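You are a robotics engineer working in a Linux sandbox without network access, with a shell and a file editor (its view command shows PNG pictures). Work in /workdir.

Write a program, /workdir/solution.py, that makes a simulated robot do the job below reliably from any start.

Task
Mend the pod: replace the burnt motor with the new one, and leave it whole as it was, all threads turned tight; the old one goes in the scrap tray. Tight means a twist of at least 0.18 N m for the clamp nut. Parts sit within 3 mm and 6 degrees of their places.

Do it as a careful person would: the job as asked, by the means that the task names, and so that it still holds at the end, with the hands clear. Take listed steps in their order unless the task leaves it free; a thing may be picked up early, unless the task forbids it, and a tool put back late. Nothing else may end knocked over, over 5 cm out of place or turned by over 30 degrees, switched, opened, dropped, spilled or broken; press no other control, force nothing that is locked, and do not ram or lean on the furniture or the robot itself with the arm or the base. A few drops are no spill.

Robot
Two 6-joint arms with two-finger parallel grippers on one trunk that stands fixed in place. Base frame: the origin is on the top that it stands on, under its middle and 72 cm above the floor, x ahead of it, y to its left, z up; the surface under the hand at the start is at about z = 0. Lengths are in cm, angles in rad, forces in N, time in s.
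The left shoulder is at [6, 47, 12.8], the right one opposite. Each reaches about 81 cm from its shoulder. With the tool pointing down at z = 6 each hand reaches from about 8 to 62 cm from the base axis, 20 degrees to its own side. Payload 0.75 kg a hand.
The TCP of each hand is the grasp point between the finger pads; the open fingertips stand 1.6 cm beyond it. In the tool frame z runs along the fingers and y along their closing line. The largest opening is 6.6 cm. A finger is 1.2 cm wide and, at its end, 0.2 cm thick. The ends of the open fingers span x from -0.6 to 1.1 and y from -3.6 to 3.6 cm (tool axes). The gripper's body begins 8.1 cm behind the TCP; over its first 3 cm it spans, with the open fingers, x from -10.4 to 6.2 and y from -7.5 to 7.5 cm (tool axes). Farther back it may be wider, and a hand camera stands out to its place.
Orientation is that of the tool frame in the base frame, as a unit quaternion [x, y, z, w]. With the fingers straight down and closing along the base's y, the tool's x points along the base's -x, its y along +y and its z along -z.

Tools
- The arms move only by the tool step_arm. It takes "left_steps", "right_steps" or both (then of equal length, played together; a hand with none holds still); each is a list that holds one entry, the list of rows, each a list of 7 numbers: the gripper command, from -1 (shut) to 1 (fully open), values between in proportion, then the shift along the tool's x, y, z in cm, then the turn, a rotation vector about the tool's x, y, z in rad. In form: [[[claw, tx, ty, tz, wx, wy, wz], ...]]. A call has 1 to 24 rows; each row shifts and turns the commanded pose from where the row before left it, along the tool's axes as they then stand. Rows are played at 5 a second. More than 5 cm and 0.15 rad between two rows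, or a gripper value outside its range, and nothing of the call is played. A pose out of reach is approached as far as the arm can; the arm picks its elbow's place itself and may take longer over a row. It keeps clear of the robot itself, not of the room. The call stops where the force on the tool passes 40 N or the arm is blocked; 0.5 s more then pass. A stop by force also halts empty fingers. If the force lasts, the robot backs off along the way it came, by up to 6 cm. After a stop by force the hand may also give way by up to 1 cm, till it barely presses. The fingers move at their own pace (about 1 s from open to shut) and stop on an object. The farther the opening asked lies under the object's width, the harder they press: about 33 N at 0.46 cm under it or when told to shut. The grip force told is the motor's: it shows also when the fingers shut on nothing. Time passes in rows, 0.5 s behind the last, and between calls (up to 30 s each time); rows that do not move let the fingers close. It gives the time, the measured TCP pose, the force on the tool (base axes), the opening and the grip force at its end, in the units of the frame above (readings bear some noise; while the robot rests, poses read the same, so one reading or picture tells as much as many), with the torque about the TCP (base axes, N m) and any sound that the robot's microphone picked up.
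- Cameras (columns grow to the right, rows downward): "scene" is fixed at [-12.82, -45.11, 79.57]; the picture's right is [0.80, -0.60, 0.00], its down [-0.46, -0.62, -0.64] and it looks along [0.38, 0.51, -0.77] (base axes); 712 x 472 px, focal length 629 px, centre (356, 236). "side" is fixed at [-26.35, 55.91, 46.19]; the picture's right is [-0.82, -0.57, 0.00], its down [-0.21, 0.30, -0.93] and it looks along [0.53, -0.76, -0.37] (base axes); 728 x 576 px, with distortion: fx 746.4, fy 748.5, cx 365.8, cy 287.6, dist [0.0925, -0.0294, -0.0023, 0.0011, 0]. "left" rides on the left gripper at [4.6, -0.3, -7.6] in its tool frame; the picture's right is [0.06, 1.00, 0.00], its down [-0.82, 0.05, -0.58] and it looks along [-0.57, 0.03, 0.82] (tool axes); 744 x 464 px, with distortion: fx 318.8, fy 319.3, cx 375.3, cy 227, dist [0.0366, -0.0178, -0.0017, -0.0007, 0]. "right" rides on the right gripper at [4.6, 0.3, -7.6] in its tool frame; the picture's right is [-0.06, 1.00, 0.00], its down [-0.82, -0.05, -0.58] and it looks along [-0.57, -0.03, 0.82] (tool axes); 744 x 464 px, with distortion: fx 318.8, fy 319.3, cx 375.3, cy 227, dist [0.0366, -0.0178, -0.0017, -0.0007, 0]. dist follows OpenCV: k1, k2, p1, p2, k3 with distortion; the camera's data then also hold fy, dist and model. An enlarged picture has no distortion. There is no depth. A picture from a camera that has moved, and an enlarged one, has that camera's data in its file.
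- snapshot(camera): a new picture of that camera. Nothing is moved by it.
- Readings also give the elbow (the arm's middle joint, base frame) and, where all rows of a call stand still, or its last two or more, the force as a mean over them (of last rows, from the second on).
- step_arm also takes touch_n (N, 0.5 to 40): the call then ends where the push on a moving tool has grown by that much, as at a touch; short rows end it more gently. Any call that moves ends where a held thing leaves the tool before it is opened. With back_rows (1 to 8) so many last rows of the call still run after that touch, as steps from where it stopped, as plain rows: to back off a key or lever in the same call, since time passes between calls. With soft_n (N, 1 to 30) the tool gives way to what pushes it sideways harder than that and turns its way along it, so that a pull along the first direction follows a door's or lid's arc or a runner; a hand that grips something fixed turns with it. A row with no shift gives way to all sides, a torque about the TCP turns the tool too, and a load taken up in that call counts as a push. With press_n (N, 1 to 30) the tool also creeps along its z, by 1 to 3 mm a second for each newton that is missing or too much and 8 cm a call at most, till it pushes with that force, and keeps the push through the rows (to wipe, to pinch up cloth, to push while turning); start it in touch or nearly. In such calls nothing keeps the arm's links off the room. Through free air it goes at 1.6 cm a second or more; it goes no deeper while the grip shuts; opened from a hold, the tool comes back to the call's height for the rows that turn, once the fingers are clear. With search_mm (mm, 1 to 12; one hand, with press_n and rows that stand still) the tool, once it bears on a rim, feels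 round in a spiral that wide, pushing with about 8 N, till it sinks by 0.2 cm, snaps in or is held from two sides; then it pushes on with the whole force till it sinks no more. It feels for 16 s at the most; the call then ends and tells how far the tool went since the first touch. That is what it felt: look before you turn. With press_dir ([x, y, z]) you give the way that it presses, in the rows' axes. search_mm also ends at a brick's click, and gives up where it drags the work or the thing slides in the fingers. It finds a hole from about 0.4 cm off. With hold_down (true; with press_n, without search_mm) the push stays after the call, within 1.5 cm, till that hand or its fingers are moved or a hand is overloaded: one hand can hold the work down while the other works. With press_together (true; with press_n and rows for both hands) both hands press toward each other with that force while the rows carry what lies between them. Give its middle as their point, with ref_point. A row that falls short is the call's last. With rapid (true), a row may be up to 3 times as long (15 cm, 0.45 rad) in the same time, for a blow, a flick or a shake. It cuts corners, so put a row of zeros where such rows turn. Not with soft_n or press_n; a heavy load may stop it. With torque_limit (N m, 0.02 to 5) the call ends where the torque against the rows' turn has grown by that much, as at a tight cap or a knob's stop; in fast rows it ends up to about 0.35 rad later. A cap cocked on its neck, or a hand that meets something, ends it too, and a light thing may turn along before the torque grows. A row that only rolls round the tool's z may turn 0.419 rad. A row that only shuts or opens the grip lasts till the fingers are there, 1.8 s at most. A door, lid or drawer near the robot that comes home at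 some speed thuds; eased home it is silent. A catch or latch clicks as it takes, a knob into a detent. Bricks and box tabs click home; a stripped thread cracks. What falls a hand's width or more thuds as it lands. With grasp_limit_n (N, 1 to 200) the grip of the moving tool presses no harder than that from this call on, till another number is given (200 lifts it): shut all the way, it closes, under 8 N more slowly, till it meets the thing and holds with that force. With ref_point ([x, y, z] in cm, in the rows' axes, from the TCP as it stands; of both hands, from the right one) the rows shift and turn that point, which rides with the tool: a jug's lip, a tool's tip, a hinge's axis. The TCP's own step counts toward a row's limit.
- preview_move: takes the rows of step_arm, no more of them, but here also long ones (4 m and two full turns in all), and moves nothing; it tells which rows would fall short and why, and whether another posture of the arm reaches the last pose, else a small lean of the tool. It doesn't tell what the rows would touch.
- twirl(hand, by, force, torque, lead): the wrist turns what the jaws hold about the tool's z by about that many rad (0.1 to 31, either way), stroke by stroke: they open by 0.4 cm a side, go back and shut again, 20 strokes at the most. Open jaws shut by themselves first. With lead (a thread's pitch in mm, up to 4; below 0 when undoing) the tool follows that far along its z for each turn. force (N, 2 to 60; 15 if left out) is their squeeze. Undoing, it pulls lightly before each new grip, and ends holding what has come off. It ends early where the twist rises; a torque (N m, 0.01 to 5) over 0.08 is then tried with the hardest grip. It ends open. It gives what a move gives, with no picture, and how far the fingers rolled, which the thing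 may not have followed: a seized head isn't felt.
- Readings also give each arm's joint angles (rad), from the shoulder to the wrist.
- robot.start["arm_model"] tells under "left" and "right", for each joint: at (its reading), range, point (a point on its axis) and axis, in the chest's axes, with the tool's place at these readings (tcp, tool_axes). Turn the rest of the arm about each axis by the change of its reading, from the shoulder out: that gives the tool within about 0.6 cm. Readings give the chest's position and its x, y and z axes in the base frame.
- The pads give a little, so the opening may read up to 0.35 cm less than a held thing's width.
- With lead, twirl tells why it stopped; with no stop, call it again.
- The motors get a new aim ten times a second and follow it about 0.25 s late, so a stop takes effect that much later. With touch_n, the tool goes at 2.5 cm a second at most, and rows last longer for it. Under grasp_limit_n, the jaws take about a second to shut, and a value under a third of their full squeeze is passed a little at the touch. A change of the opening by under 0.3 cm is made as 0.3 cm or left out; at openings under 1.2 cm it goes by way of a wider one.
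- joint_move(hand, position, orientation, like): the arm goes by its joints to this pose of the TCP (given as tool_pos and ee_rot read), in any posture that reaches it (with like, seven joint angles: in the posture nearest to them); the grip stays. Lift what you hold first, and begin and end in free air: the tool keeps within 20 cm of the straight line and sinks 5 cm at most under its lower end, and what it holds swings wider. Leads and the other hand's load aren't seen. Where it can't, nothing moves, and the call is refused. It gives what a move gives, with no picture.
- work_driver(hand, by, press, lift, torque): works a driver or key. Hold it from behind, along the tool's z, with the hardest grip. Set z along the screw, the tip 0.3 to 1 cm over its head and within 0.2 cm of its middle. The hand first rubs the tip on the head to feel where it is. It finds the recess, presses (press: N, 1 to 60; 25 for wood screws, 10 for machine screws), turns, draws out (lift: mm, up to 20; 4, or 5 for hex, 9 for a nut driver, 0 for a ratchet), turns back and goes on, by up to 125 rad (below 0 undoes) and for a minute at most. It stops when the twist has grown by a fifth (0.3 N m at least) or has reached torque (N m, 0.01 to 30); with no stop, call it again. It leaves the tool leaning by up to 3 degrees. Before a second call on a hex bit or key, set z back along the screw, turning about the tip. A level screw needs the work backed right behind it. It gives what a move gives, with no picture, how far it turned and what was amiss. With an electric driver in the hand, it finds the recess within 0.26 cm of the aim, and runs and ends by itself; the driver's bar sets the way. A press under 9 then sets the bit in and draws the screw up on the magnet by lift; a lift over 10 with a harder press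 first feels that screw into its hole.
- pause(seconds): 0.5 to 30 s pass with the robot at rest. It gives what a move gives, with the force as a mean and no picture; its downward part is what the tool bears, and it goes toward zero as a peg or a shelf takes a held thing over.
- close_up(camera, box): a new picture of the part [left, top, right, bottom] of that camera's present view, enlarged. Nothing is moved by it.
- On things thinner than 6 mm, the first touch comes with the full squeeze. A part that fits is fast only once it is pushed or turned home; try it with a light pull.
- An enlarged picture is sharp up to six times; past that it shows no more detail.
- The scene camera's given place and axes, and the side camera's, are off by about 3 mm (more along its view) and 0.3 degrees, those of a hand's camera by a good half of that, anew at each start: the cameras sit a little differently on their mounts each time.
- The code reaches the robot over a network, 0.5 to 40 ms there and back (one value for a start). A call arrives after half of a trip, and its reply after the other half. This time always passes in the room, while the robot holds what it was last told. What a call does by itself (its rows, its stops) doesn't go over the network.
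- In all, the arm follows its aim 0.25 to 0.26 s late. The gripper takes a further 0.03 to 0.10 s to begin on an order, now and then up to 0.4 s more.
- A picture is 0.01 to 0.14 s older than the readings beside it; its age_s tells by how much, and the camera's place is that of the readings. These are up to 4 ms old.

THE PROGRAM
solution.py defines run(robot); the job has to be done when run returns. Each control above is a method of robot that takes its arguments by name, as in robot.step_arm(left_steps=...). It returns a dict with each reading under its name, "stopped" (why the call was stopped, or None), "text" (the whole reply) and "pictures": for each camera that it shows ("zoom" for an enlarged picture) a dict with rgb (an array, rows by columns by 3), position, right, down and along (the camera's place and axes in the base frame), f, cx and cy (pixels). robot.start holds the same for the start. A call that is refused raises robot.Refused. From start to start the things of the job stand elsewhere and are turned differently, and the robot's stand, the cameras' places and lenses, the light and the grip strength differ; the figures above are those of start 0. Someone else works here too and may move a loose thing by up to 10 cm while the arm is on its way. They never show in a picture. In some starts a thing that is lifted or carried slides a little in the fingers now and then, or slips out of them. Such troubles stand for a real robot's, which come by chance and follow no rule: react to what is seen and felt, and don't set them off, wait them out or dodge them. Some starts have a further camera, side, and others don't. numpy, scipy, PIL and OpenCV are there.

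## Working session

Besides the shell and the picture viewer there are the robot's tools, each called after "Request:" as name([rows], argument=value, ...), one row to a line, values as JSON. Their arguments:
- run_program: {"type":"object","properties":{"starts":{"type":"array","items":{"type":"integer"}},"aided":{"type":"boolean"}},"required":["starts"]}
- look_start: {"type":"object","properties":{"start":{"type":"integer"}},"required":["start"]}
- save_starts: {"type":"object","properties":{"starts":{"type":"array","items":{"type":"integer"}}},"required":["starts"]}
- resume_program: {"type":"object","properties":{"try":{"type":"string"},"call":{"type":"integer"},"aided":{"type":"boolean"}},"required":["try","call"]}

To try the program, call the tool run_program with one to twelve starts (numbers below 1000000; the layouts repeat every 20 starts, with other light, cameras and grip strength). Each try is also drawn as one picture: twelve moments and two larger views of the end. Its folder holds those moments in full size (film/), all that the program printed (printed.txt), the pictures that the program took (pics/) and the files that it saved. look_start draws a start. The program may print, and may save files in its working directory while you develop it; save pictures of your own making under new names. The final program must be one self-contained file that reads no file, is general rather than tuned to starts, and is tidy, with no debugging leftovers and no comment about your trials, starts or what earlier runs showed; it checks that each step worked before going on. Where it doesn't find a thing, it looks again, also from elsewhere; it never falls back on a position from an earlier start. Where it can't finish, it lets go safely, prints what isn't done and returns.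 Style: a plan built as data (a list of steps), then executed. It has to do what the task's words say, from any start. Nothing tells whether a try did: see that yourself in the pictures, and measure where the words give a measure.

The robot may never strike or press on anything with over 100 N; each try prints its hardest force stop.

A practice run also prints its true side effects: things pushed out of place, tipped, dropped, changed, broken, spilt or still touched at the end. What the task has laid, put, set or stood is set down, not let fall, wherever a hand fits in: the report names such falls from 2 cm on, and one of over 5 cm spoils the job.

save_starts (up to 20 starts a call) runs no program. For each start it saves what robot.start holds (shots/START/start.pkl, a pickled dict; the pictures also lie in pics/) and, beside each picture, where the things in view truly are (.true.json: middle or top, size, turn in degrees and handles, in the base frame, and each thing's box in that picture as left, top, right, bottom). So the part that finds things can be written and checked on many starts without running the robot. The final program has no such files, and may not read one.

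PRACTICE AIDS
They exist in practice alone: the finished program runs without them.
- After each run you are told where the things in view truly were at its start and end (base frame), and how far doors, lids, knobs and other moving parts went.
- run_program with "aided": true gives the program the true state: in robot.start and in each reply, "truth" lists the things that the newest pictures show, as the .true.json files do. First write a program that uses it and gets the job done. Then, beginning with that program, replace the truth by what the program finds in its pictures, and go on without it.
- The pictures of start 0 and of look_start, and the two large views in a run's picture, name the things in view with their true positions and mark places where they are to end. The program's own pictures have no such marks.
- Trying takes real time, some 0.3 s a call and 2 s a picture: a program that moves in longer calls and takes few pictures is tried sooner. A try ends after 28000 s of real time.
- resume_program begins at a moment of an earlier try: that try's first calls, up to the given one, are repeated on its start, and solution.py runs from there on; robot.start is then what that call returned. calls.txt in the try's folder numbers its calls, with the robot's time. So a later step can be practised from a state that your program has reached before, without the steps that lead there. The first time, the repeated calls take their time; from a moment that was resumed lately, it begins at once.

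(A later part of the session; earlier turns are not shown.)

```bash
cd /workdir && sed -n 1,420p solution.py
```

```text
from collections import namedtuple
from copy import copy
from itertools import chain, cycle, islice, product

import cv2
import numpy as np
from scipy.spatial import ConvexHull
from scipy.spatial.transform import Rotation

# ---------------------------------------------------------------- geometry

UP = np.array([0.0, 0.0, 1.0])
DOWN = np.diag([-1.0, 1.0, -1.0, 1.0])


def pose(at=(0, 0, 0), turn=(0, 0, 0)):
    """A 4 x 4 pose from a position and a rotation vector."""
    matrix = np.eye(4)
    matrix[:3, :3] = Rotation.from_rotvec(turn).as_matrix()
    matrix[:3, 3] = at
    return matrix


def flat(x, y, z, yaw=0.0):
    return pose((x, y, z), (0, 0, yaw))


def raised(matrix, height, way=UP):
    return pose(way * height) @ matrix


def inv(matrix):
    return np.linalg.inv(matrix)


def place(matrix, points):
    return np.asarray(points, float) @ matrix[:3, :3].T + matrix[:3, 3]


def turn_of(matrix):
    return Rotation.from_matrix(matrix[:3, :3]).as_rotvec()


def gap(a, b):
    """Shift and rotation vector from pose a to pose b, in a's axes."""
    step = inv(a) @ b
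    return np.r_[step[:3, 3], turn_of(step)]


def yaw_of(matrix):
    return np.arctan2(matrix[1, 0] - matrix[0, 1], matrix[0, 0] + matrix[1, 1])


def tilt_of(matrix):
    return np.arccos(np.clip(matrix[2, 2], -1, 1))


def levelled(matrix):
    """The nearest pose whose z points straight up."""
    return flat(*matrix[:3, 3], yaw_of(matrix))


def lean_of(tool):
    return tilt_of(tool @ DOWN)


def retreat(tool):
    """The fingers' way in and out: as straight up as their closing line allows."""
    closing = tool[:3, 1]
    way = UP - closing * closing[2] * (abs(closing[2]) > 0.15)
    return way / norm(way)


def wrap(angle):
    return (angle + np.pi) % (2 * np.pi) - np.pi


def norm(vector):
    return np.linalg.norm(vector, axis=-1)


# ---------------------------------------------------------------- shapes of the things

COLOURS = {
    "mat": (75, 160, 155), "wood": (205, 165, 115), "plate": (170, 165, 165), "dark": (55, 52, 52),
    "paper": (215, 205, 200), "red": (190, 42, 32), "brass": (150, 108, 35), "yellow": (190, 160, 35),
    "green": (40, 140, 70), "bore": (65, 45, 15), "burnt": (70, 52, 45), "scorch": (115, 72, 45), "steel": (100, 100, 98), "chrome": (155, 152, 150), "finger": (32, 30, 28),
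}


class Solid:
    """A convex piece of a thing. Only a traced piece's outline is looked for in pictures."""

    def __init__(self, colour, points, traced=True):
        hull = ConvexHull(points)
        self.colour, self.traced = colour, traced
        self.points = np.asarray(points, float)[hull.vertices]
        self.faces = np.unique(hull.equations.round(6), axis=0)


class Cluster:
    """Placed solids, gathered for quick tests of distance."""

    def __init__(self, bodies):
        pieces = [(place(where, solid.points), solid.faces @ inv(where)) for solids, where in bodies for solid in solids]
        self.points, self.faces = (np.concatenate(column) for column in zip(*pieces))
        self.first_points, self.first_faces = (np.cumsum([0, *map(len, column[:-1])]) for column in zip(*pieces))

    def outside(self, other, where):
        heights = place(where, other.points) @ self.faces[:, :3].T + self.faces[:, 3]
        return np.maximum.reduceat(np.minimum.reduceat(heights, other.first_points, 0), self.first_faces, 1)

    def room(self, points):
        """How far each point is from the nearest solid; it errs on the short side."""
        return np.maximum.reduceat(points @ self.faces[:, :3].T + self.faces[:, 3], self.first_faces, -1).min(-1)

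    def clearance(self, other, where):
        """The least room between this and another cluster at a pose; it errs on the short side."""
        return np.maximum(self.outside(other, where), other.outside(self, inv(where)).T).min()


def block(xs, ys, zs, corner=0.0, edge=0.0):
    """Corner points of a box with rounded upright corners and rounded level edges."""
    arc = np.linspace(0, np.pi / 2, 4 if corner else 1)
    points = []
    for lean in np.linspace(0, np.pi / 2, 3 if edge else 1):
        radius, drop = corner - edge * (1 - np.cos(lean)), edge * (1 - np.sin(lean))
        for x, to_x in zip(xs, (-1, 1)):
            for y, to_y in zip(ys, (-1, 1)):
                for z in (zs[0] + drop, zs[1] - drop):
                    points += [(x + to_x * (radius * np.cos(a) - corner), y + to_y * (radius * np.sin(a) - corner), z)
                               for a in arc]
    return np.array(points)


def turned(x, y, profile, sides=20):
    """Points of an upright round piece; profile lists (radius, height)."""
    around = np.linspace(0, 2 * np.pi, sides, endpoint=False)
    return np.array([(x + r * np.cos(a), y + r * np.sin(a), z) for r, z in profile for a in around])


def lying(points):
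    """Lays an upright piece down along y."""
    return points[:, [0, 2, 1]]


def can(profile):
    """Points of a motor's body along y: round, with a flat above and below; profile lists (y, inset)."""
    arc = np.linspace(-1, 1, 7) * np.arcsin(1.1 / 1.4)
    return np.array([(side * (1.4 - inset) * np.cos(a), y, 1.1 + (1.4 - inset) * np.sin(a))
                     for side in (-1, 1) for a in arc for y, inset in profile])


def mirrored(colour, points, traced=True, axis=0):
    return [Solid(colour, points * np.where(np.arange(3) == axis, side, 1), traced) for side in (-1, 1)]


def motor(cap, body):
    return [Solid(cap, can([(-2.8, 0.13), (-2.7, 0.02), (-2.25, 0.02)])),
            Solid(body, can([(-2.25, 0), (1.2, 0)]), body != "steel"),
            Solid(body, lying(turned(0, 1.1, [(0.45, 1.2), (0.45, 1.5)], 8)), False),
            Solid("brass", lying(turned(0, 1.1, [(0.39, 1.5), (0.39, 3.22)], 12))),
            *mirrored("brass", block((0.77, 0.83), (-3.3, -2.8), (0.9, 1.3)), False)]


def fingers(opening):
    """The two fingers in the tool's frame."""
    tip = np.array([(x, y, 1.57) for x in (-0.105, 0.89) for y in (-0.01, 0.16)]
                   + [(x, y, -2.0) for x in (-1.37, 1.55) for y in (0.33, 1.9)])
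    shank = np.array([(x, y, -1.7) for x in (-1.4, 1.7) for y in (0.25, 2.0)]
                     + [(x, y, -6.5) for x in (-3.2, 3.0) for y in (0.3, 3.0)])
    apart = (0, opening / 2, 0)
    return mirrored("finger", tip + apart, True, 1) + mirrored("finger", shank + apart, False, 1)


PALM = [Solid("finger", block((-11, 6.8), (-8.1, 8.1), (-14, -7.6))),
        Solid("finger", block((2.5, 7), (-2.3, 2.3), (-9, -6.5)))]
MAT = [Solid("mat", block((-100, 100), (-100, 100), (-5, 0)), False)]
MAT_HEIGHT = 2.0
# The leaflet leans back from the board's far edge.
LEAFLET = [Solid("paper", [(x, y, z) for x, z in ((0.5, 0), (14, 26.5), (20, 0)) for y in (-60, 60)], False)]

# The pod's frame stands on the mat under the middle of the clamp; y runs along the motor to the gearbox.
POD = [*mirrored("wood", block((3.84, 4.84), (-5.03, 5.03), (0, 1))),
       *mirrored("wood", block((-2.73, 2.73), (7.04, 8.04), (0, 1)), axis=1),
       Solid("plate", block((-3.79, 3.79), (-6.99, 6.99), (0, 1.2), 0.4, 0.1)),
       *mirrored("dark", block((0.746, 2.74), (1.03, 6.19), (1.1, 4.2), 0.1, 0.1)),
       Solid("dark", block((-0.746, 0.746), (3.1, 6.19), (1.1, 4.19)), False),
       Solid("paper", block((-2.0, 2.0), (3.3, 5.9), (4.2, 4.21))),
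       Solid("yellow", block((-0.8, 0.8), (-6.71, -5.81), (1.1, 2.1), 0.1, 0.1)),
       Solid("dark", block((-1.6, 1.6), (-3.655, 1.1), (1.1, 1.4))),
       Solid("dark", block((-1.45, 1.45), (-3.655, -3.45), (1.1, 2.05))),
       *mirrored("dark", block((1.45, 1.69), (-3.585, -2.8), (1.1, 2.16))),
       *mirrored("dark", block((1.45, 1.69), (-0.19, 0.92), (1.1, 2.16))),
       *mirrored("steel", turned(2.8, 0, [(0.65, 1.1), (0.65, 3.5)], 10), False),
       Solid("steel", turned(-2.8, 0, [(0.27, 3.5), (0.27, 4.5), (0.15, 4.75)], 8), False),
       Solid("steel", turned(2.8, 0, [(0.3, 3.5), (0.3, 4.85), (0.17, 5.0)], 8), False),
       Solid("dark", turned(3.45, 4.0, [(3.25, 5.4), (3.25, 7.8)], 12)[:, ::-1], False),
       Solid("steel", turned(3.45, 4.0, [(0.3, 2.7), (0.3, 5.4)], 6)[:, ::-1], False)]

# Each part's frame lies in the middle of its underside.
NUT = [Solid("brass", turned(0, 0, [(1.27, 0), (1.27, 1.5)], 32)),
       Solid("bore", turned(0, 0, [(0.303, 1.5), (0.303, 1.505)], 16)),
       Solid("bore", turned(0, 0, [(0.303, -0.005), (0.303, 0)], 16))]
CLAMP = [Solid("red", block((-3.7, 3.7), (-1, 1), (0, 0.6), 0.4, 0.08)),
         Solid("red", block((-1.29, 1.29), (-1, 1), (0.4, 1.4), 0.12, 0.12)),
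         *mirrored("dark", turned(2.8, 0, [(0.34, 0.6), (0.34, 0.61)], 12))]
TRAY = [Solid("yellow", block((-5.3, 5.3), (-6.3, 6.3), (0, 0.4)), False),
        *mirrored("yellow", block((4.9, 5.3), (-6.3, 6.3), (0, 2.4))),
        *mirrored("yellow", block((-5.3, 5.3), (5.9, 6.3), (0, 2.4)), axis=1)]
NEW_MOTOR = [*motor("green", "steel"), Solid("paper", block((-0.7, 0.7), (-1.91, 0.71), (2.2, 2.22))),
             *(Solid("chrome", block((-0.86, 0.86), (-2.15, 1.13), heights)) for heights in ((-0.01, 0), (2.2, 2.21)))]

SHAPES = {"pod": POD, "tray": TRAY, "nut": NUT, "clamp": CLAMP, "burnt motor": motor("dark", "burnt"), "new motor": NEW_MOTOR}
SEATS = {"nut": flat(2.8, 0, 4.2), "clamp": flat(0, 0, 3.6),
         "burnt motor": flat(0, -0.6, 1.4), "new motor": flat(0, -0.6, 1.4)}
# How high the nut stands over its seat where it leaves the thread.
THREAD = 0.6
# The turn that leaves a part's outline the same.
TWINS = {"nut": pose((0, 0, 1.5), (np.pi, 0, 0)), "clamp": flat(0, 0, 0, np.pi),
         "burnt motor": pose((0, 0, 2.2), (0, np.pi, 0)), "new motor": pose((0, 0, 2.2), (0, np.pi, 0))}
# Lines along the new motor's label: three through its print, then two through its blank margins.
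LABEL = np.array([[(x, y, 2.22) for y in np.linspace(-1.6, 0.4, 41)] for x in (-0.15, 0, 0.15, -0.48, 0.48)])


def resting(name, turn):
    """A part that is turned so, with its lowest point on the mat at the base frame's origin."""
    return raised(turn, MAT_HEIGHT - min(place(turn, solid.points)[:, 2].min() for solid in SHAPES[name]))

# ---------------------------------------------------------------- pictures and fitting


def tones(rgb):
    """Brightness and two hues as logarithms, so that differences don't depend on the light."""
    logs = np.log(np.asarray(rgb, np.float32) + 12)
    red, green, blue = logs[..., 0], logs[..., 1], logs[..., 2]
    return np.stack([0.2 * (red + green + blue), red - green, blue - green], -1)


NAMES = list(COLOURS)
TONES = tones([COLOURS[name] for name in NAMES])
# A shadow gap or a reflection, not a clean edge, lies between these colours.
BLURRED = np.array([[{a, b} in ({"plate", "wood"}, {"brass", "red"}) for a in NAMES] for b in NAMES])
MIRROR = np.array([name in ("steel", "chrome") for name in NAMES])
NUDGE = 1e-4
NUDGES = [pose(step[:3], step[3:]) for step in np.eye(6) * NUDGE]


class View:
    """One picture, with its lens and the camera's pose as the robot tells it."""

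    def __init__(self, picture, camera):
        self.camera = camera
        self.rgb = cv2.GaussianBlur(picture["rgb"].astype(np.float32), (0, 0), 0.7)
        self.tones = tones(self.rgb)
        self.size = np.array(self.rgb.shape[1::-1])
        self.focal = np.array([picture["f"], picture.get("fy", picture["f"])], float)
        self.centre = np.array([picture["cx"], picture["cy"]], float) - 0.5
        self.dist = np.array(picture.get("dist", np.zeros(5)), float)
        axes = np.column_stack([picture[key] for key in ("right", "down", "along")])
        self.pose = pose(picture["position"], Rotation.from_matrix(axes).as_rotvec())
        self.foreground, self.anchored = [], False

    def reduced(self, factor):
        """The same view with fewer pixels, in which a rough guess is near enough."""
        view = copy(self)
        view.rgb = cv2.resize(self.rgb, None, fx=1 / factor, fy=1 / factor, interpolation=cv2.INTER_AREA)
        view.tones, view.size = tones(view.rgb), np.array(view.rgb.shape[1::-1])
        view.focal, view.centre = self.focal / factor, (self.centre + 0.5) / factor - 0.5
        return view

    def pixels(self, points):
        """Where points, given in the camera's frame, lie in the picture."""
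        plane = points[..., :2] / np.maximum(points[..., 2:], 0.1)
        x, y = plane[..., 0], plane[..., 1]
        k1, k2, p1, p2, k3 = self.dist
        r2 = np.minimum(x * x + y * y, 2.5)
        skew = np.stack([2 * p1 * x * y + p2 * (r2 + 2 * x * x), p1 * (r2 + 2 * y * y) + 2 * p2 * x * y], -1)
        return (plane * (1 + r2 * (k1 + r2 * (k2 + r2 * k3)))[..., None] + skew) * self.focal + self.centre

    def rays(self, pixels):
        """The lines of sight through pixels, in the camera's frame."""
        rays = np.concatenate([(pixels - self.centre) / self.focal, np.ones_like(pixels[..., :1])], -1)
        for _ in range(4):
            rays[..., :2] += (pixels - self.pixels(rays)) / self.focal
        return rays

    def holds(self, pixels, margin=2):
        return np.all((pixels >= margin) & (pixels < self.size - 1 - margin), -1)

    def on_level(self, pixels, height):
        """Where the lines of sight through pixels meet a level plane, in the base frame."""
        ways = self.rays(np.asarray(pixels, float)) @ self.pose[:3, :3].T
        return self.pose[:3, 3] + ways * (height - self.pose[2, 3]) / np.minimum(ways[..., 2:], -0.05)

    def mat(self):
        """Which pixels show the teal mat."""
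        teal = (self.tones[..., 1] < -0.3) & (np.abs(self.tones[..., 2]) < 0.3)
        return cv2.morphologyEx(teal.astype(np.uint8), cv2.MORPH_OPEN, np.ones((5, 5), np.uint8)) > 0

    def scale(self, point):
        """Pixels to a centimetre at a point of the base frame."""
        return self.focal[0] / max(place(inv(self.pose), point)[2], 1.0)

    def likeness(self, colour, size):
        """How much like a colour the picture is, in patches of this size. The mat shows the camera's cast."""
        mat = self.mat()
        cast = np.median(self.tones[mat], axis=0) - TONES[NAMES.index("mat")] if mat.sum() > 500 else np.zeros(3)
        off = (self.tones - cast * (1, 0.5, 1) - TONES[NAMES.index(colour)]) / (0.45, 0.3, 0.3)
        return cv2.GaussianBlur(np.exp(-0.5 * norm(off) ** 2), (0, 0), size / 2)

    def islands(self, size):
        """How much each pixel looks like the middle of a thing of this size that has the mat all round it."""
        mat = self.mat().astype(np.float32)
        return cv2.GaussianBlur(mat, (0, 0), 2.5 * size) - cv2.GaussianBlur(mat, (0, 0), 0.7 * size)


def peaks(image, size):
    """The pixels where an image is highest within this distance, the highest first."""
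    rows, columns = np.nonzero((image >= cv2.dilate(image, np.ones((2 * size + 1,) * 2))) & (image > 0.03))
    return np.c_[columns, rows][np.argsort(-image[rows, columns])]


def sample(image, pixels):
    pixels = pixels.astype(np.float32)
    return cv2.remap(image, pixels[..., 0], pixels[..., 1], cv2.INTER_LINEAR, borderMode=cv2.BORDER_REPLICATE)


def first_hit(bodies, rays):
    """For each ray, the number of the nearest solid that it meets (-1 for none) and how deep that lies."""
    depth, which, number = np.full(len(rays), 1e9), np.full(len(rays), -1), 0
    for solids, where in bodies:
        back = inv(where)
        ways = rays @ back[:3, :3].T
        for solid in solids:
            outside = solid.faces[:, :3] @ back[:3, 3] + solid.faces[:, 3]
            slope = ways @ solid.faces[:, :3].T
            reach = -outside / np.where(np.abs(slope) < 1e-9, 1e-9, slope)
            enter = np.where(slope < 0, reach, 0).max(1)
            leave = np.where(slope >= 0, reach, 1e9).min(1)
            nearer = (enter < leave) & (enter < depth)
            depth[nearer], which[nearer] = enter[nearer], number
            number += 1
    return which, depth


class Outline:
    """Points on the visible outline of a thing, each with the change of tone to be expected across it."""

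    def __init__(self, view, solids, where, others, spacing=4.0):
        points, normals, owners = [np.zeros((0, 3))], [np.zeros((0, 2))], [np.zeros(0, int)]
        for number, solid in enumerate(solids):
            corners = place(where, solid.points)
            if not solid.traced or corners[:, 2].min() < 1.0:
                continue
            plane = corners[:, :2] / corners[:, 2:] * view.focal
            ring = cv2.convexHull(plane.astype(np.float32), returnPoints=False)[:, 0]
            ring = np.r_[ring, ring[0]]
            sides = np.diff(plane[ring], axis=0)
            length = np.r_[0, np.cumsum(norm(sides))]
            along = np.arange(spacing / 2, length[-1], spacing)
            side = sides[np.searchsorted(length, along) - 1]
            points.append(np.column_stack([np.interp(along, length, axis) for axis in solid.points[ring].T]))
            normals.append(side[:, ::-1] * (1, -1) / norm(side)[:, None])
            owners.append(np.full(len(along), number))
        points, normals, owners = np.concatenate(points), np.concatenate(normals), np.concatenate(owners)
        keep = view.holds(view.pixels(place(where, points)), 5)
        points, normals, owners = points[keep], normals[keep], owners[keep]

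        seen = place(where, points)
        across = np.c_[normals * 2.5 / view.focal, np.zeros(len(points))]
        bodies = [(solids, where)] + list(others)
        colours = np.array([NAMES.index(solid.colour) for group, _ in bodies for solid in group]
                           + [NAMES.index("steel")])
        inner, _ = first_hit(bodies, seen / seen[:, 2:] - across)
        outer, depth = first_hit(bodies, seen / seen[:, 2:] + across)
        change = TONES[colours[inner]] - TONES[colours[outer]]
        keep = (inner == owners) & (depth > seen[:, 2] - 0.25) & (norm(change) > 0.25)
        keep &= ~BLURRED[colours[inner], colours[outer]]
        self.points, self.normals, self.owners = points[keep], normals[keep], owners[keep]
        inner, outer, change = colours[inner[keep]], colours[outer[keep]], change[keep]
        # Shadows and highlights upset the brightness, so it counts little where the hues differ.
        self.weights = np.ones_like(change)
        self.weights[:, 0] = np.clip(1.2 - norm(change[:, 1:]) / 0.6, 0.4, 1)
        # A mirror may be either the lighter or the darker side; a dark thing takes on any hue, but stays darker.
        self.shiny = (MIRROR[inner] | MIRROR[outer]) & (norm(change[:, 1:]) < 0.3)
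        self.dark = (TONES[inner, 0] < 2.65) & (change[:, 0] < -0.35)
        change = change * self.weights
        self.change = change / (norm(change) * np.minimum(norm(change), 0.6))[:, None]

    def contrast(self, view, pixels, width):
        """How much of the expected change is found across each pixel (points by candidates)."""
        across = self.normals[:, None] * width
        step = sample(view.tones, pixels - across) - sample(view.tones, pixels + across)
        found = step * self.weights[:, None]
        share = np.einsum("nkc,nc->nk", found, self.change)
        share[self.shiny] = np.abs(share[self.shiny])
        strange = (norm(found) * norm(self.change)[:, None]) ** 2 - share ** 2
        share -= 0.35 * np.sqrt(np.maximum(strange, 0))
        share[self.dark] = np.maximum(share[self.dark], -1.5 * step[self.dark, :, 0])
        return share

    def edges(self, view, pixels, reach):
        """How far outward of each pixel the matching edge lies, and its contrast."""
        steps = np.arange(-reach, reach + 0.1, 0.5)
        line = pixels[:, None] + self.normals[:, None] * steps[:, None]
        contrast = self.contrast(view, line, 2.0)
        across = self.normals[:, None] * 0.7
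        slope = norm(sample(view.rgb, line - across) - sample(view.rgb, line + across))
        peak = np.zeros_like(slope, bool)
        peak[:, 1:-1] = (slope[:, 1:-1] >= slope[:, :-2]) & (slope[:, 1:-1] > slope[:, 2:])
        merit = np.minimum(contrast, 0.8) * np.exp(-0.5 * (steps / reach) ** 2) * peak
        rows, best = np.arange(len(pixels)), np.clip(merit.argmax(1), 1, len(steps) - 2)
        before, at, after = (slope[rows, best + k] for k in (-1, 0, 1))
        fine = np.clip(0.25 * (after - before) / np.maximum(2 * at - before - after, 1e-6), -0.25, 0.25)
        return steps[best] + fine, contrast[rows, best] * peak[rows, best]


class Fit:
    """A thing's pose, with the share and the number of its outline's points that were found in a view."""
```

```bash
cd /workdir && sed -n 420,930p solution.py
```

```text
    """A thing's pose, with the share and the number of its outline's points that were found in a view."""

    def __init__(self, where, share=0.0, count=0, view=None):
        self.where, self.share, self.count, self.view = where, share, count, view
        self.merit = count * share ** 2


def refine(view, solids, start, prior, slack, others):
    """Moves a thing's pose from start until its outline lies on the picture's edges.

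    Poses are in the camera's frame. prior is the expected one, slack how far off it may be in the base's axes.
    """
    axes = np.kron(np.eye(2), (view.pose @ prior)[:3, :3])
    firmness = axes.T @ np.diag(1 / np.square(slack)) @ axes
    where, spacing = start, np.clip(view.focal[0] / start[2, 3] / 5, 2.0, 4.0)
    for reach in (9, 6, 4, 3, 3):
        outline = Outline(view, solids, where, others, spacing)
        if len(outline.points) < 12:
            return Fit(where)
        pixels = view.pixels(place(where, outline.points))
        offset, contrast = outline.edges(view, pixels, reach)
        target = pixels + outline.normals * offset[:, None]

        def misses(trial):
            return np.sum((view.pixels(place(trial, outline.points)) - target) * outline.normals, 1)

        for scale in (reach / 2, reach / 3, reach / 4, reach / 5):
            miss = misses(where)
            slopes = np.column_stack([(misses(where @ nudge) - miss) / NUDGE for nudge in NUDGES])
            weight = 0.5 * np.clip(2 * contrast - 0.3, 0, 1) / (1 + (miss / scale) ** 2) ** 2
            step = np.linalg.solve(slopes.T @ (slopes * weight[:, None]) + firmness,
                                   firmness @ gap(where, prior) - slopes.T @ (weight * miss))
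            where = where @ pose(step[:3], step[3:])
    found = (np.abs(misses(where)) < max(1.2, 0.05 * view.focal[0] / where[2, 3])) & (contrast > 0.2)
    return Fit(where, found.mean(), int(found.sum()))


def search(view, solids, guesses, others, reach):
    """Slides the outline of each guessed pose over the picture; gives (slid pose, guess), the best first."""
    steps = np.arange(-reach, reach + 0.1, 3.0)
    shifts = np.stack(np.meshgrid(steps, steps), -1).reshape(-1, 2)
    found = []
    for guess in guesses:
        outline = Outline(view, solids, guess, others, np.clip(view.focal[0] / guess[2, 3] / 3, 3.0, 7.0))
        if len(outline.points) < 8:
            continue
        points = place(guess, outline.points)
        pixels = view.pixels(points)[:, None] + shifts
        score = (np.clip(outline.contrast(view, pixels, 3.0), -0.3, 0.8) * view.holds(pixels)).sum(0) / (len(points) + 15)
        middle = np.median(points, axis=0)
        for _ in range(2):
            best = shifts[score.argmax()]
            seen = view.rays(view.pixels(middle) + best)
            found.append((score.max(), pose(seen * middle[2] - middle) @ guess, guess))
            score = np.where(norm(shifts - best) < 10, -1, score)
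    return [entry[1:] for entry in sorted(found, key=lambda entry: -entry[0])]


def matches(view, solids, guesses, slack, others, reach, tried):
    """Fits of a thing near the most likely of the guessed poses, the best first; all poses are in the base frame."""
    back = inv(view.pose)
    others = [(group, back @ where) for group, where in others] + view.foreground
    starts = search(view, solids, [back @ guess for guess in guesses], others, reach)[:tried]
    fits = sorted((refine(view, solids, start, guess, slack, others) for start, guess in starts), key=lambda fit: -fit.merit)
    return [Fit(view.pose @ fit.where, fit.share, fit.count, view) for fit in fits]


def match(view, solids, guesses, slack, others, reach=15, tried=2):
    return next(iter(matches(view, solids, guesses, slack, others, reach, tried)), Fit(np.eye(4)))

# ---------------------------------------------------------------- the arms

JOINTS = [0, 1, 3, 4, 5, 6]
FULL_OPENING = 6.6
FINGERTIPS = np.array([0.39, 0, 1.57])
WRIST = pose((0, 0, -20))
TRUNK = 19.5
SPARE = np.array([0.1, 0.1, 0.1, 0.1, 0.1, 0.3])
MOUNTS = {"left": pose((4.655, -0.285, -7.605), (-0.4900, -0.4614, 1.4595)),
          "right": pose((4.655, 0.285, -7.605), (-0.4688, -0.4978, 1.5744))}


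class Trouble(Exception):
    """A step didn't work as it should."""


def hand(opening, *load):
    return Cluster([(fingers(opening) + PALM, np.eye(4)), *load])


class Arm:
    """One arm. Its poses are true ones: the readings, corrected by what its camera has seen."""

    def __init__(self, robot, side):
        self.robot, self.side = robot, side
        model = robot.start["arm_model"][side]
        self.home, self.limits, self.pivots, self.axes = (
            np.array(model[key], float)[JOINTS] for key in ("at", "range", "point", "axis"))
        # The last joint is counted about the tool's z on either arm.
        self.senses = np.r_[np.ones(5), np.sign(self.axes[5] @ model["tool_axes"][2])]
        self.axes *= (self.senses / norm(self.axes))[:, None]
        self.home, self.limits = self.home * self.senses, np.sort(self.limits * self.senses[:, None])
        self.tool = pose(model["tcp"], Rotation.from_matrix(np.transpose(model["tool_axes"])).as_rotvec())
        self.chest = pose(robot.start["chest position"],
                          Rotation.from_matrix(np.transpose(robot.start["chest axes"])).as_rotvec())
        self.shoulder = place(self.chest, self.pivots[1])
        self.mount, self.calibrated = MOUNTS[side], False
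        self.error = np.zeros(6)
        self.claw = 1.0
        self.held, self.load = None, None
        self.note(robot.start)
        self.aim = self.joints

    def note(self, reply):
        self.reply = reply
        self.read = pose(self.reading("tool_pos"), Rotation.from_quat(self.reading("ee_rot")).as_rotvec())
        self.joints = self.reading("joint angles")[JOINTS] * self.senses
        self.opening = float(self.reading("grip_width"))

    def reading(self, name):
        return np.array(self.reply[f"{self.side}_{name}"], float)

    @property
    def pose(self):
        return self.shifted(self.read, self.error)

    @property
    def band(self):
        """How far each joint's aim has to lead before its friction lets it move."""
        return np.array([0.002, 0.0004 * self.distance(self.read), 0.006, 0.003, 0.003, 0.003])

    def distance(self, where):
        return norm(where[:2, 3] - self.shoulder[:2])

    def outward(self, where):
        return np.r_[where[:2, 3] - self.shoulder[:2], 0] / self.distance(where)

    @staticmethod
    def shifted(where, error):
        result = pose(turn=error[3:]) @ where
        result[:3, 3] = where[:3, 3] + error[:3]
        return result

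    def correct(self, true_pose):
        self.error = np.r_[true_pose[:3, 3] - self.read[:3, 3], turn_of(true_pose @ inv(self.read))]

    def forward(self, joints):
        """The tool's pose at these joint angles, and how it changes with each."""
        link, pivots, axes = self.chest, [], []
        for pivot, axis, angle in zip(self.pivots, self.axes, joints - self.home):
            pivots.append(place(link, pivot))
            axes.append(link[:3, :3] @ axis)
            hinge = pose(turn=axis * angle)
            hinge[:3, 3] = pivot - hinge[:3, :3] @ pivot
            link = link @ hinge
        tool = link @ self.tool
        return tool, np.vstack([np.cross(axes, tool[:3, 3] - pivots).T, np.transpose(axes)])

    def posture(self, goal, near=None, margin=0.0):
        """The joint angles for a true pose, or None where it is out of reach."""
        aim = self.forward(self.joints)[0] @ inv(self.read) @ self.shifted(goal, -self.error)
        joints, weights = self.joints if near is None else near, np.array([1, 1, 1, 20, 20, 20])
        for _ in range(40):
            tool, slopes = self.forward(joints)
            miss = np.r_[aim[:3, 3] - tool[:3, 3], turn_of(aim @ inv(tool))] * weights
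            if norm(miss) < 2e-3:
                joints = np.r_[joints[:5], wrap(joints[5])]
                room = np.minimum(joints - self.limits[:, 0], self.limits[:, 1] - joints)
                return joints if np.all(room > margin) else None
            slopes = slopes * weights[:, None]
            step = np.linalg.solve(slopes.T @ slopes + 0.3 * np.eye(6), slopes.T @ miss)
            joints = joints + step * min(1.0, 0.4 / np.abs(step[:5]).max())
        return None

    def reaches(self, goal):
        """Whether there is reach to spare at a pose and above it, with the wrist well bent and clear of the trunk."""
        wrist = goal @ WRIST
        postures = (self.posture(pose(self.outward(goal) + UP * height) @ goal, margin=SPARE) for height in (4, 0))
        return (norm(wrist[:2, 3]) > TRUNK + 8 * np.sin(lean_of(goal)) and norm(goal[:2, 3]) > TRUNK - 5 and self.distance(wrist) < 60
                and all(joints is not None and abs(joints[3]) < 1.3 and joints[4] > 0.5 for joints in postures))

    def leaned(self, where):
        """The pose, with the tool leaning outward as far as it takes to get there."""
        for angle in np.arange(0, 0.5, 0.05):
            trial = self.shifted(where, np.r_[0, 0, 0, angle * np.cross(self.outward(where), (0, 0, 1))])
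            if self.posture(trial, margin=0.03) is not None:
                return trial
        return where

    def postures(self, poses):
        path = []
        for where in poses:
            path.append(self.posture(where, path[-1] if path else None))
            if path[-1] is None:
                raise Trouble(f"the {self.side} hand can't reach {np.round(where[:3, 3], 1)}")
        return path

    def way(self, goal, pace):
        """True poses along the straight way to a goal, the turn shared out among the joints."""
        start, end = self.joints, self.postures([goal])[0]
        count = int(max(norm(goal[:3, 3] - self.pose[:3, 3]) / pace, abs(end[5] - start[5]) / 0.12)) + 1
        fix, poses = self.read @ inv(self.forward(start)[0]), []
        for share in np.arange(1, count + 1) / count:
            poses.append(self.shifted(fix @ self.forward(start + share * (end - start))[0], self.error))
            poses[-1][:3, 3] = self.pose[:3, 3] + share * (goal[:3, 3] - self.pose[:3, 3])
        return poses

    def play(self, rows, **options):
        """Plays rows; tells whether they were stopped."""
        for first in range(0, len(rows), 24):
            steps = [[self.claw, *map(float, row)] for row in rows[first:first + 24]]
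            try:
                self.note(self.robot.step_arm(**{f"{self.side}_steps": [steps]}, **options))
            except self.robot.Refused as refusal:
                raise Trouble(f"a move was refused: {refusal}") from None
            short = "out of reach" in self.reply["text"]
            if self.reply["stopped"] or short:
                self.aim = self.joints
            if self.held and self.opening < 1.0:
                raise Trouble(f"the {self.held} left the fingers")
            if short:
                raise Trouble(f"the {self.side} hand fell short")
            if self.reply["stopped"]:
                return True
        return False

    def steer(self, aims):
        """Takes the joints' aims through these values. Rows count to 0.01 cm, so what is rounded off is carried on."""
        command, rows = self.forward(self.aim)[0], []
        for aim in aims:
            goal = self.forward(aim)[0]
            step = gap(command, goal)
            for left in range(int(max(norm(step[:3]) / 4.8, norm(step[3:]) / 0.145)) + 1, 0, -1):
                step = gap(command, goal) / left
                rows.append(np.r_[step[:3].round(2), step[3:].round(4)])
                command = command @ pose(rows[-1][:3], rows[-1][3:])
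        if self.play(rows):
            raise Trouble(f"the {self.side} hand met something")
        self.aim = aims[-1]

    def follow(self, poses):
        """Goes through true poses in free air, leading each joint by what its friction holds back."""
        start, path, lead, aims = self.joints, self.postures(poses), self.aim - self.joints, []
        for before, joints in zip([start] + path, path):
            lead = np.where(np.abs(joints - before) > 0.2 * self.band / len(path), np.sign(joints - before) * self.band, lead)
            aims += [joints + lead] if aims else [(self.aim + start + lead) / 2, start + lead, joints + lead]
        self.steer(aims)
        moved, lag = self.joints - start, np.clip(self.aim - self.joints, -self.band, self.band)
        self.aim = self.joints + np.where((np.abs(moved) > 0.004) & (moved * lead > 0), lead, lag)

    def move(self, goal, pace=0.2):
        self.follow(self.way(goal, pace))

    def off(self, goal, point=FINGERTIPS):
        """How far a point of the tool is from where the goal puts it."""
        return place(self.pose, point) - place(goal, point)

    def slopes(self, point):
        """How a point of the tool moves with each joint."""
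        tool, slopes = self.forward(self.joints)
        return slopes[:3] + np.cross(slopes[3:].T, tool[:3, :3] @ point).T

    def nudge(self, step):
        """Changes the joints' aims a little, and slowly, since quick rows shake the arm; tells how far they moved."""
        start, count = self.joints, int(np.abs(step).max() / 0.004) + 1
        self.steer([self.aim + step * (number + 1) / count for number in range(count)])
        return self.joints - start

    def settle(self, goal, level=0.05, height=0.15, point=FINGERTIPS):
        """Brings a point of the tool to within level sideways and height upright of where the goal puts it.

        The last millimetres are left to elbow and wrist, which stick least.
        """
        for _ in range(3):
            shift = self.off(goal, point)
            if norm(shift[:2]) < 0.3 and abs(shift[2]) < max(0.3, height) and norm(gap(self.pose, goal)[3:]) < 0.025:
                break
            self.move(goal)
        moved = np.zeros(6)
        for _ in range(10):
            shift, roll = self.off(goal, point), gap(self.pose, goal)[5]
            if norm(shift[:2]) < level and abs(shift[2]) < height and abs(roll) < 0.012:
                break
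            slopes, step = self.slopes(point), np.zeros(6)
            if abs(shift[2]) > 0.7 * height:
                step[2] = np.clip(-shift[2] / slopes[2, 2], -0.02, 0.02)
            step[3:5] = np.linalg.solve(slopes[:2, 3:5], -shift[:2] - slopes[:2, 2] * step[2])
            step[5] = roll * (abs(roll) > 0.006)
            moved = self.nudge(0.8 * step + 0.0015 * np.sign(step) * ((np.abs(step) > 0.0012) & (moved * step <= 0)))

    def glide(self, goal, point=FINGERTIPS, push=8, way=UP):
        """Goes straight along a way, or against it, to a goal in short steps; tells whether it got there.

        It gives up where it is held back with a force of push, and then takes that push back.
        """
        height = self.off(goal, point) @ way
        sense, count = -np.sign(height), int(abs(height) / 0.25) + 1
        first, last = self.postures([raised(goal, height + sense * 0.25 * steps, way) for steps in (0, count)])
        step, forces = (last - first) / count, []
        lead = np.where(np.abs(step) > 0.04 * self.band, np.sign(step) * self.band, self.aim - self.joints)
        self.steer([self.aim + (self.joints + lead - self.aim) * share for share in (0.33, 0.67)] + [self.joints + lead])
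        for _ in range(count + 7):
            shift = self.off(goal, point)
            aside, left = shift - way * (shift @ way), -sense * shift @ way
            behind = sense * height + left
            forces.append(-sense * self.reading("contact_force") @ way)
            if behind > push / 10 or (behind > 0 and forces[-1] > max(push, np.median(forces[:2]) + push - 4)):
                self.nudge(-step * behind / 0.25)
                return False
            if left < 0.08:
                return True
            planned, fix = np.clip(left, 0.12, 0.25), np.zeros(6)
            if norm(aside) > 0.06 and forces[-1] < 6:
                fix[3:5] = -0.5 * np.linalg.solve(self.slopes(point)[:2, 3:5], np.clip(aside[:2], -0.2, 0.2))
            self.nudge(step * planned / 0.25 + fix)
            height += sense * planned
        return False

    def roll(self, to, pace=0.3, **options):
        """Turns the last joint to an angle; tells whether it was stopped."""
        angle = np.clip(to, *self.limits[5] + (0.1, -0.1)) - self.aim[5]
        count, aim = int(abs(angle) / pace) + 1, self.aim
        stopped = self.play([[0, 0, 0, 0, 0, round(angle / count, 4)]] * count, **options)
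        self.aim = np.r_[aim[:5], self.joints[5] if stopped else aim[5] + angle]
        return stopped

    def grip(self, opening, force=200):
        self.claw = float(np.clip(2 * opening / FULL_OPENING - 1, -1, 1))
        self.play([np.zeros(6)] * 2, grasp_limit_n=force)

    def picture(self):
        view = View(self.robot.snapshot(camera=self.side)["pictures"][self.side], self.side)
        view.pose = self.pose @ self.mount
        view.foreground = [(fingers(self.opening), inv(self.mount))]
        return view

    def calibrate(self):
        """Finds how the camera sits on the hand, from where it sees the empty fingers."""
        view = self.picture()
        view.foreground = []
        guesses = [raised(self.pose, depth, view.pose[:3, 2]) for depth in (-0.6, -0.3, 0, 0.3, 0.6)]
        fit = match(view, fingers(self.opening), guesses, (0.3, 0.3, 0.3, 0.002, 0.002, 0.002), [], 21, len(guesses))
        if fit.share > 0.6:
            self.mount, self.calibrated = inv(fit.where) @ view.pose, True

    def outfit(self):
        """The hand, with what it holds, as a cluster in the tool's frame."""
        return hand(self.opening, *[(SHAPES[self.held], self.load)] if self.held else [])

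# ---------------------------------------------------------------- what is known of the bench

# The colours by which a thing is spotted, and about where on the thing they lie.
CUES = {"pod": (["red"], (0, 0, 4.4)), "tray": (["yellow"], (0, 0, 1.2)),
        "nut": (["brass"], (0, 0, 0.75)), "clamp": (["red"], (0, 0, 0.5)),
        "burnt motor": (["scorch", "brass"], (0, -0.3, 1.1)), "new motor": (["paper", "green"], (0, -0.6, 1.1))}
# How far a thing may be off its expected pose: along and about the base's axes.
SEATED = (0.1, 0.1, 0.3, 0.02, 0.02, 0.03)
HELD = (0.25, 0.25, 0.25, 0.1, 0.1, 0.1)
LYING = (2, 2, 0.3, 0.03, 0.03, 0.3)
FALLEN = (2, 2, 0.7, 0.3, 0.3, 0.3)


def tumbles(name):
    """The ways that a fallen part may be turned."""
    if name == "nut":
        angles = [(yaw, tilt, 0) for tilt in (20, 45, 70, 90) for yaw in range(0, 360, 60 if tilt < 30 else 24)]
    elif name == "clamp":
        angles = product(range(0, 180, 15), range(-44, 45, 22), (0, 35, -35, 90, -90, 145, -145, 180))
    else:
        angles = product(range(0, 360, 15), range(-44, 45, 22), (0, 60, -60))
    return [pose(turn=turn) for turn in Rotation.from_euler("ZXY" if "motor" in name else "ZYX", list(angles), True).as_rotvec()]


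def rolled_to_label(view, where):
    """The new motor's pose with the label where its print shows; where none shows, the label faces away."""
    def facing(trial):
        sight = view.pose[:3, 3] - trial[:3, 3]
        return trial[:3, 2] @ sight / norm(sight)

    def strokes(trial):
        lines = sample(view.tones, view.pixels(place(inv(view.pose) @ trial, LABEL)))[..., 0]
        changes = np.abs(np.diff(lines))
        return (np.median(changes[:3]) - 2 * changes[3:].mean()) * (facing(trial) > 0.25)

    trials = [where @ pose((0, 0, 1.1), (0, roll, 0)) @ pose((0, 0, -1.1)) for roll in np.radians(np.arange(0, 360, 3))]
    best = max(trials, key=strokes)
    if strokes(best) < 0.011:
        return min(where, where @ TWINS["new motor"], key=facing)
    return min(best, *trials[::60], key=lambda trial: norm(gap(best, trial)[3:]) + 0.2 * (trial is best))


def usual(name, fit, last):
    """Of the poses in which a part looks as in a fit, the one nearest to upright and to its last pose."""
    if name == "new motor":
        return rolled_to_label(fit.view, fit.where)
    where = max(fit.where, fit.where @ TWINS[name], key=lambda twin: 3 * twin[2, 2] + twin[:3, 0] @ last[:3, 0])
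    if name == "nut":
        return flat(*where[:3, 3], np.arctan2(where[1, 2], where[0, 2])) @ pose(turn=(0, tilt_of(where), 0))
    return where


class Bench:
    """Where the things stand or were last known to be, in the base frame."""

    def __init__(self):
        self.places = {}
        self.board = np.zeros((0, 2), np.float32)

    def bodies(self, *without):
        return [(MAT, flat(0, 0, MAT_HEIGHT))] + [(SHAPES[name], where) for name, where in self.places.items() if name not in without]

    def obstacles(self, *without):
        leaflet = [(LEAFLET, flat(self.board[:, 0].max(), 0, 0))] if "pod" in self.places else []
        return Cluster(self.bodies(*without) + leaflet)

    def seat(self, name):
        return self.places["pod"] @ SEATS[name]

    def is_seated(self, name):
        off = gap(self.seat(name), self.places[name])
        return norm(off[:3]) < 0.2 and (tilt_of(self.places[name]) if name == "nut" else norm(off[3:])) < 0.08

    def destination(self, name, where):
        """The pose that a part has to be brought to from the given one."""
        if name == "burnt motor":
            return flat(*self.places["tray"][:2, 3], MAT_HEIGHT + 0.4, yaw_of(where))
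        if name == "nut":
            return raised(flat(*self.seat(name)[:3, 3], yaw_of(where)), THREAD - 0.05)
        return self.seat(name) @ pose((0, -0.03 * (name == "clamp"), 0))

    def note_board(self, view):
        rows, columns = np.nonzero(view.mat()[::3, ::3])
        if len(rows) > 100:
            points = view.on_level(np.c_[columns, rows] * 3, MAT_HEIGHT)[:, :2]
            self.board = cv2.convexHull(np.r_[self.board, points].astype(np.float32))[:, 0]

    def inset(self, point):
        """How far a point lies inside the board's edge."""
        return cv2.pointPolygonTest(self.board, (float(point[0]), float(point[1])), True) if len(self.board) else 0.0

    def candidates(self, view, name):
        """Points where a thing may lie: patches of its colours and islands on the mat, mainly those clear of known things."""
        colours, point = CUES[name]
        size = max(3, int(view.scale(view.on_level(view.size / 2, MAT_HEIGHT)) * (6 if name == "tray" else 1.2)))
        back, found = inv(view.pose), []
        known = [(solids, back @ where) for solids, where in self.bodies(name)]
        for image in [view.likeness(colour, size) for colour in colours] + [view.islands(size)] * (name in SEATS):
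            middles = view.on_level(peaks(image, size), MAT_HEIGHT + point[2])
            middles = middles[[self.inset(middle) > -1 for middle in middles]]
            middles = middles[first_hit(view.foreground, place(back, middles))[0] < 0]
            behind, _ = first_hit(known, place(back, middles))
            for middle in (*middles[behind <= 0][:2], *middles[behind > 0][:1]):
                if all(norm(middle - other) > 1.5 for other in found):
                    found.append(middle)
        return found

    def spot(self, view, name, middle):
        """Looks for a thing that lies upright on the mat about a point, turned any way."""
        yaws = np.radians(np.arange(0, {"nut": 1, "clamp": 180, "tray": 180}.get(name, 360), 10))
        guesses = [flat(*middle, yaw) @ pose(np.negative(CUES[name][1])) for yaw in yaws]
        reach = 3 * int((1.7 if name == "tray" else 0.7) * view.scale(middle) + 1)
        mounted = [Solid(solid.colour, place(SEATS[part], solid.points), solid.traced)
                   for part in ("clamp", "nut", "burnt motor") for solid in SHAPES[part]] if name == "pod" else []
        fit = match(view, SHAPES[name] + mounted, guesses, LYING, self.bodies(name), reach, 3)
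        return Fit(flat(*fit.where[:2, 3], MAT_HEIGHT, yaw_of(fit.where)), fit.share, fit.count, view)

    def spot_seated(self, view, name):
        heights = (0, THREAD / 2, THREAD) if name == "nut" else (0,)
        return match(view, SHAPES[name], [raised(self.seat(name), height) for height in heights], SEATED, self.bodies(name), 6)

    def spot_fallen(self, view, name, middle):
        """Looks for a part that has come to rest in any pose, on whatever lies in the line of sight to a point."""
        others, solids = self.bodies(name), SHAPES[name]
        things, shape = Cluster(others), Cluster([(solids, np.eye(4))])
        line = np.linspace(view.pose[:3, 3], middle, 100)
        middle = line[np.argmax(np.r_[things.room(line[:-1]) < 0.9, True])]
        guesses = [pose(middle) @ turn @ pose(np.negative(CUES[name][1])) for turn in tumbles(name)]
        rough = view.reduced(max(1.0, view.scale(middle) / (14 if name == "nut" else 9)))
        fits = [match(view, solids, [fit.where], FALLEN, others, 3, 1)
                for fit in matches(rough, solids, guesses, FALLEN, others, 21, 24)[:6]]
        return [fit for fit in fits if -0.9 < things.clearance(shape, fit.where) < 0.7]

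    def spots(self):
        """Points all over the mat."""
        low, high = self.board.min(0), self.board.max(0)
        points = product(np.arange(low[0], high[0], 1.0), np.arange(low[1], high[1], 1.5))
        return np.array([point for point in points if self.inset(point) > 2.5])

    def free(self, name, spots, room):
        """Those poses in which a part has this much room all round."""
        things, shape = Cluster(self.bodies(name)[1:]), Cluster([(SHAPES[name], np.eye(4))])
        return (spot for spot in spots
                if things.room(spot[:3, 3]) > room and min(map(self.inset, place(spot, shape.points[::4]))) > room
                and things.clearance(shape, spot) > room)

    def detours(self, name, start, end):
        """Points to pass so that a carried part is more over the open mat than on the straight way, the best first."""
        things, around = Cluster(self.bodies(name)[1:]), np.radians(np.arange(0, 360, 15))
        ring = place(self.places["pod"], np.c_[1.5 + 11 * np.cos(around), 12 * np.sin(around), 0 * around])[:, :2]

        def risk(*corners):
            total = 0
            for a, b in zip(corners, corners[1:]):
                points = np.array([(*point, MAT_HEIGHT + z) for point in np.linspace(a, b, 20) for z in (1, 3, 5, 7)])
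                total += norm(b - a) * (1 + 12 * np.mean(things.room(points) < 1.5))
            return total

        risks = np.array([risk(start, point, end) for point in ring])
        return [ring[k] for k in np.argsort(risks) if risks[k] < 0.8 * risk(start, end) and self.inset(ring[k]) > 2]
```

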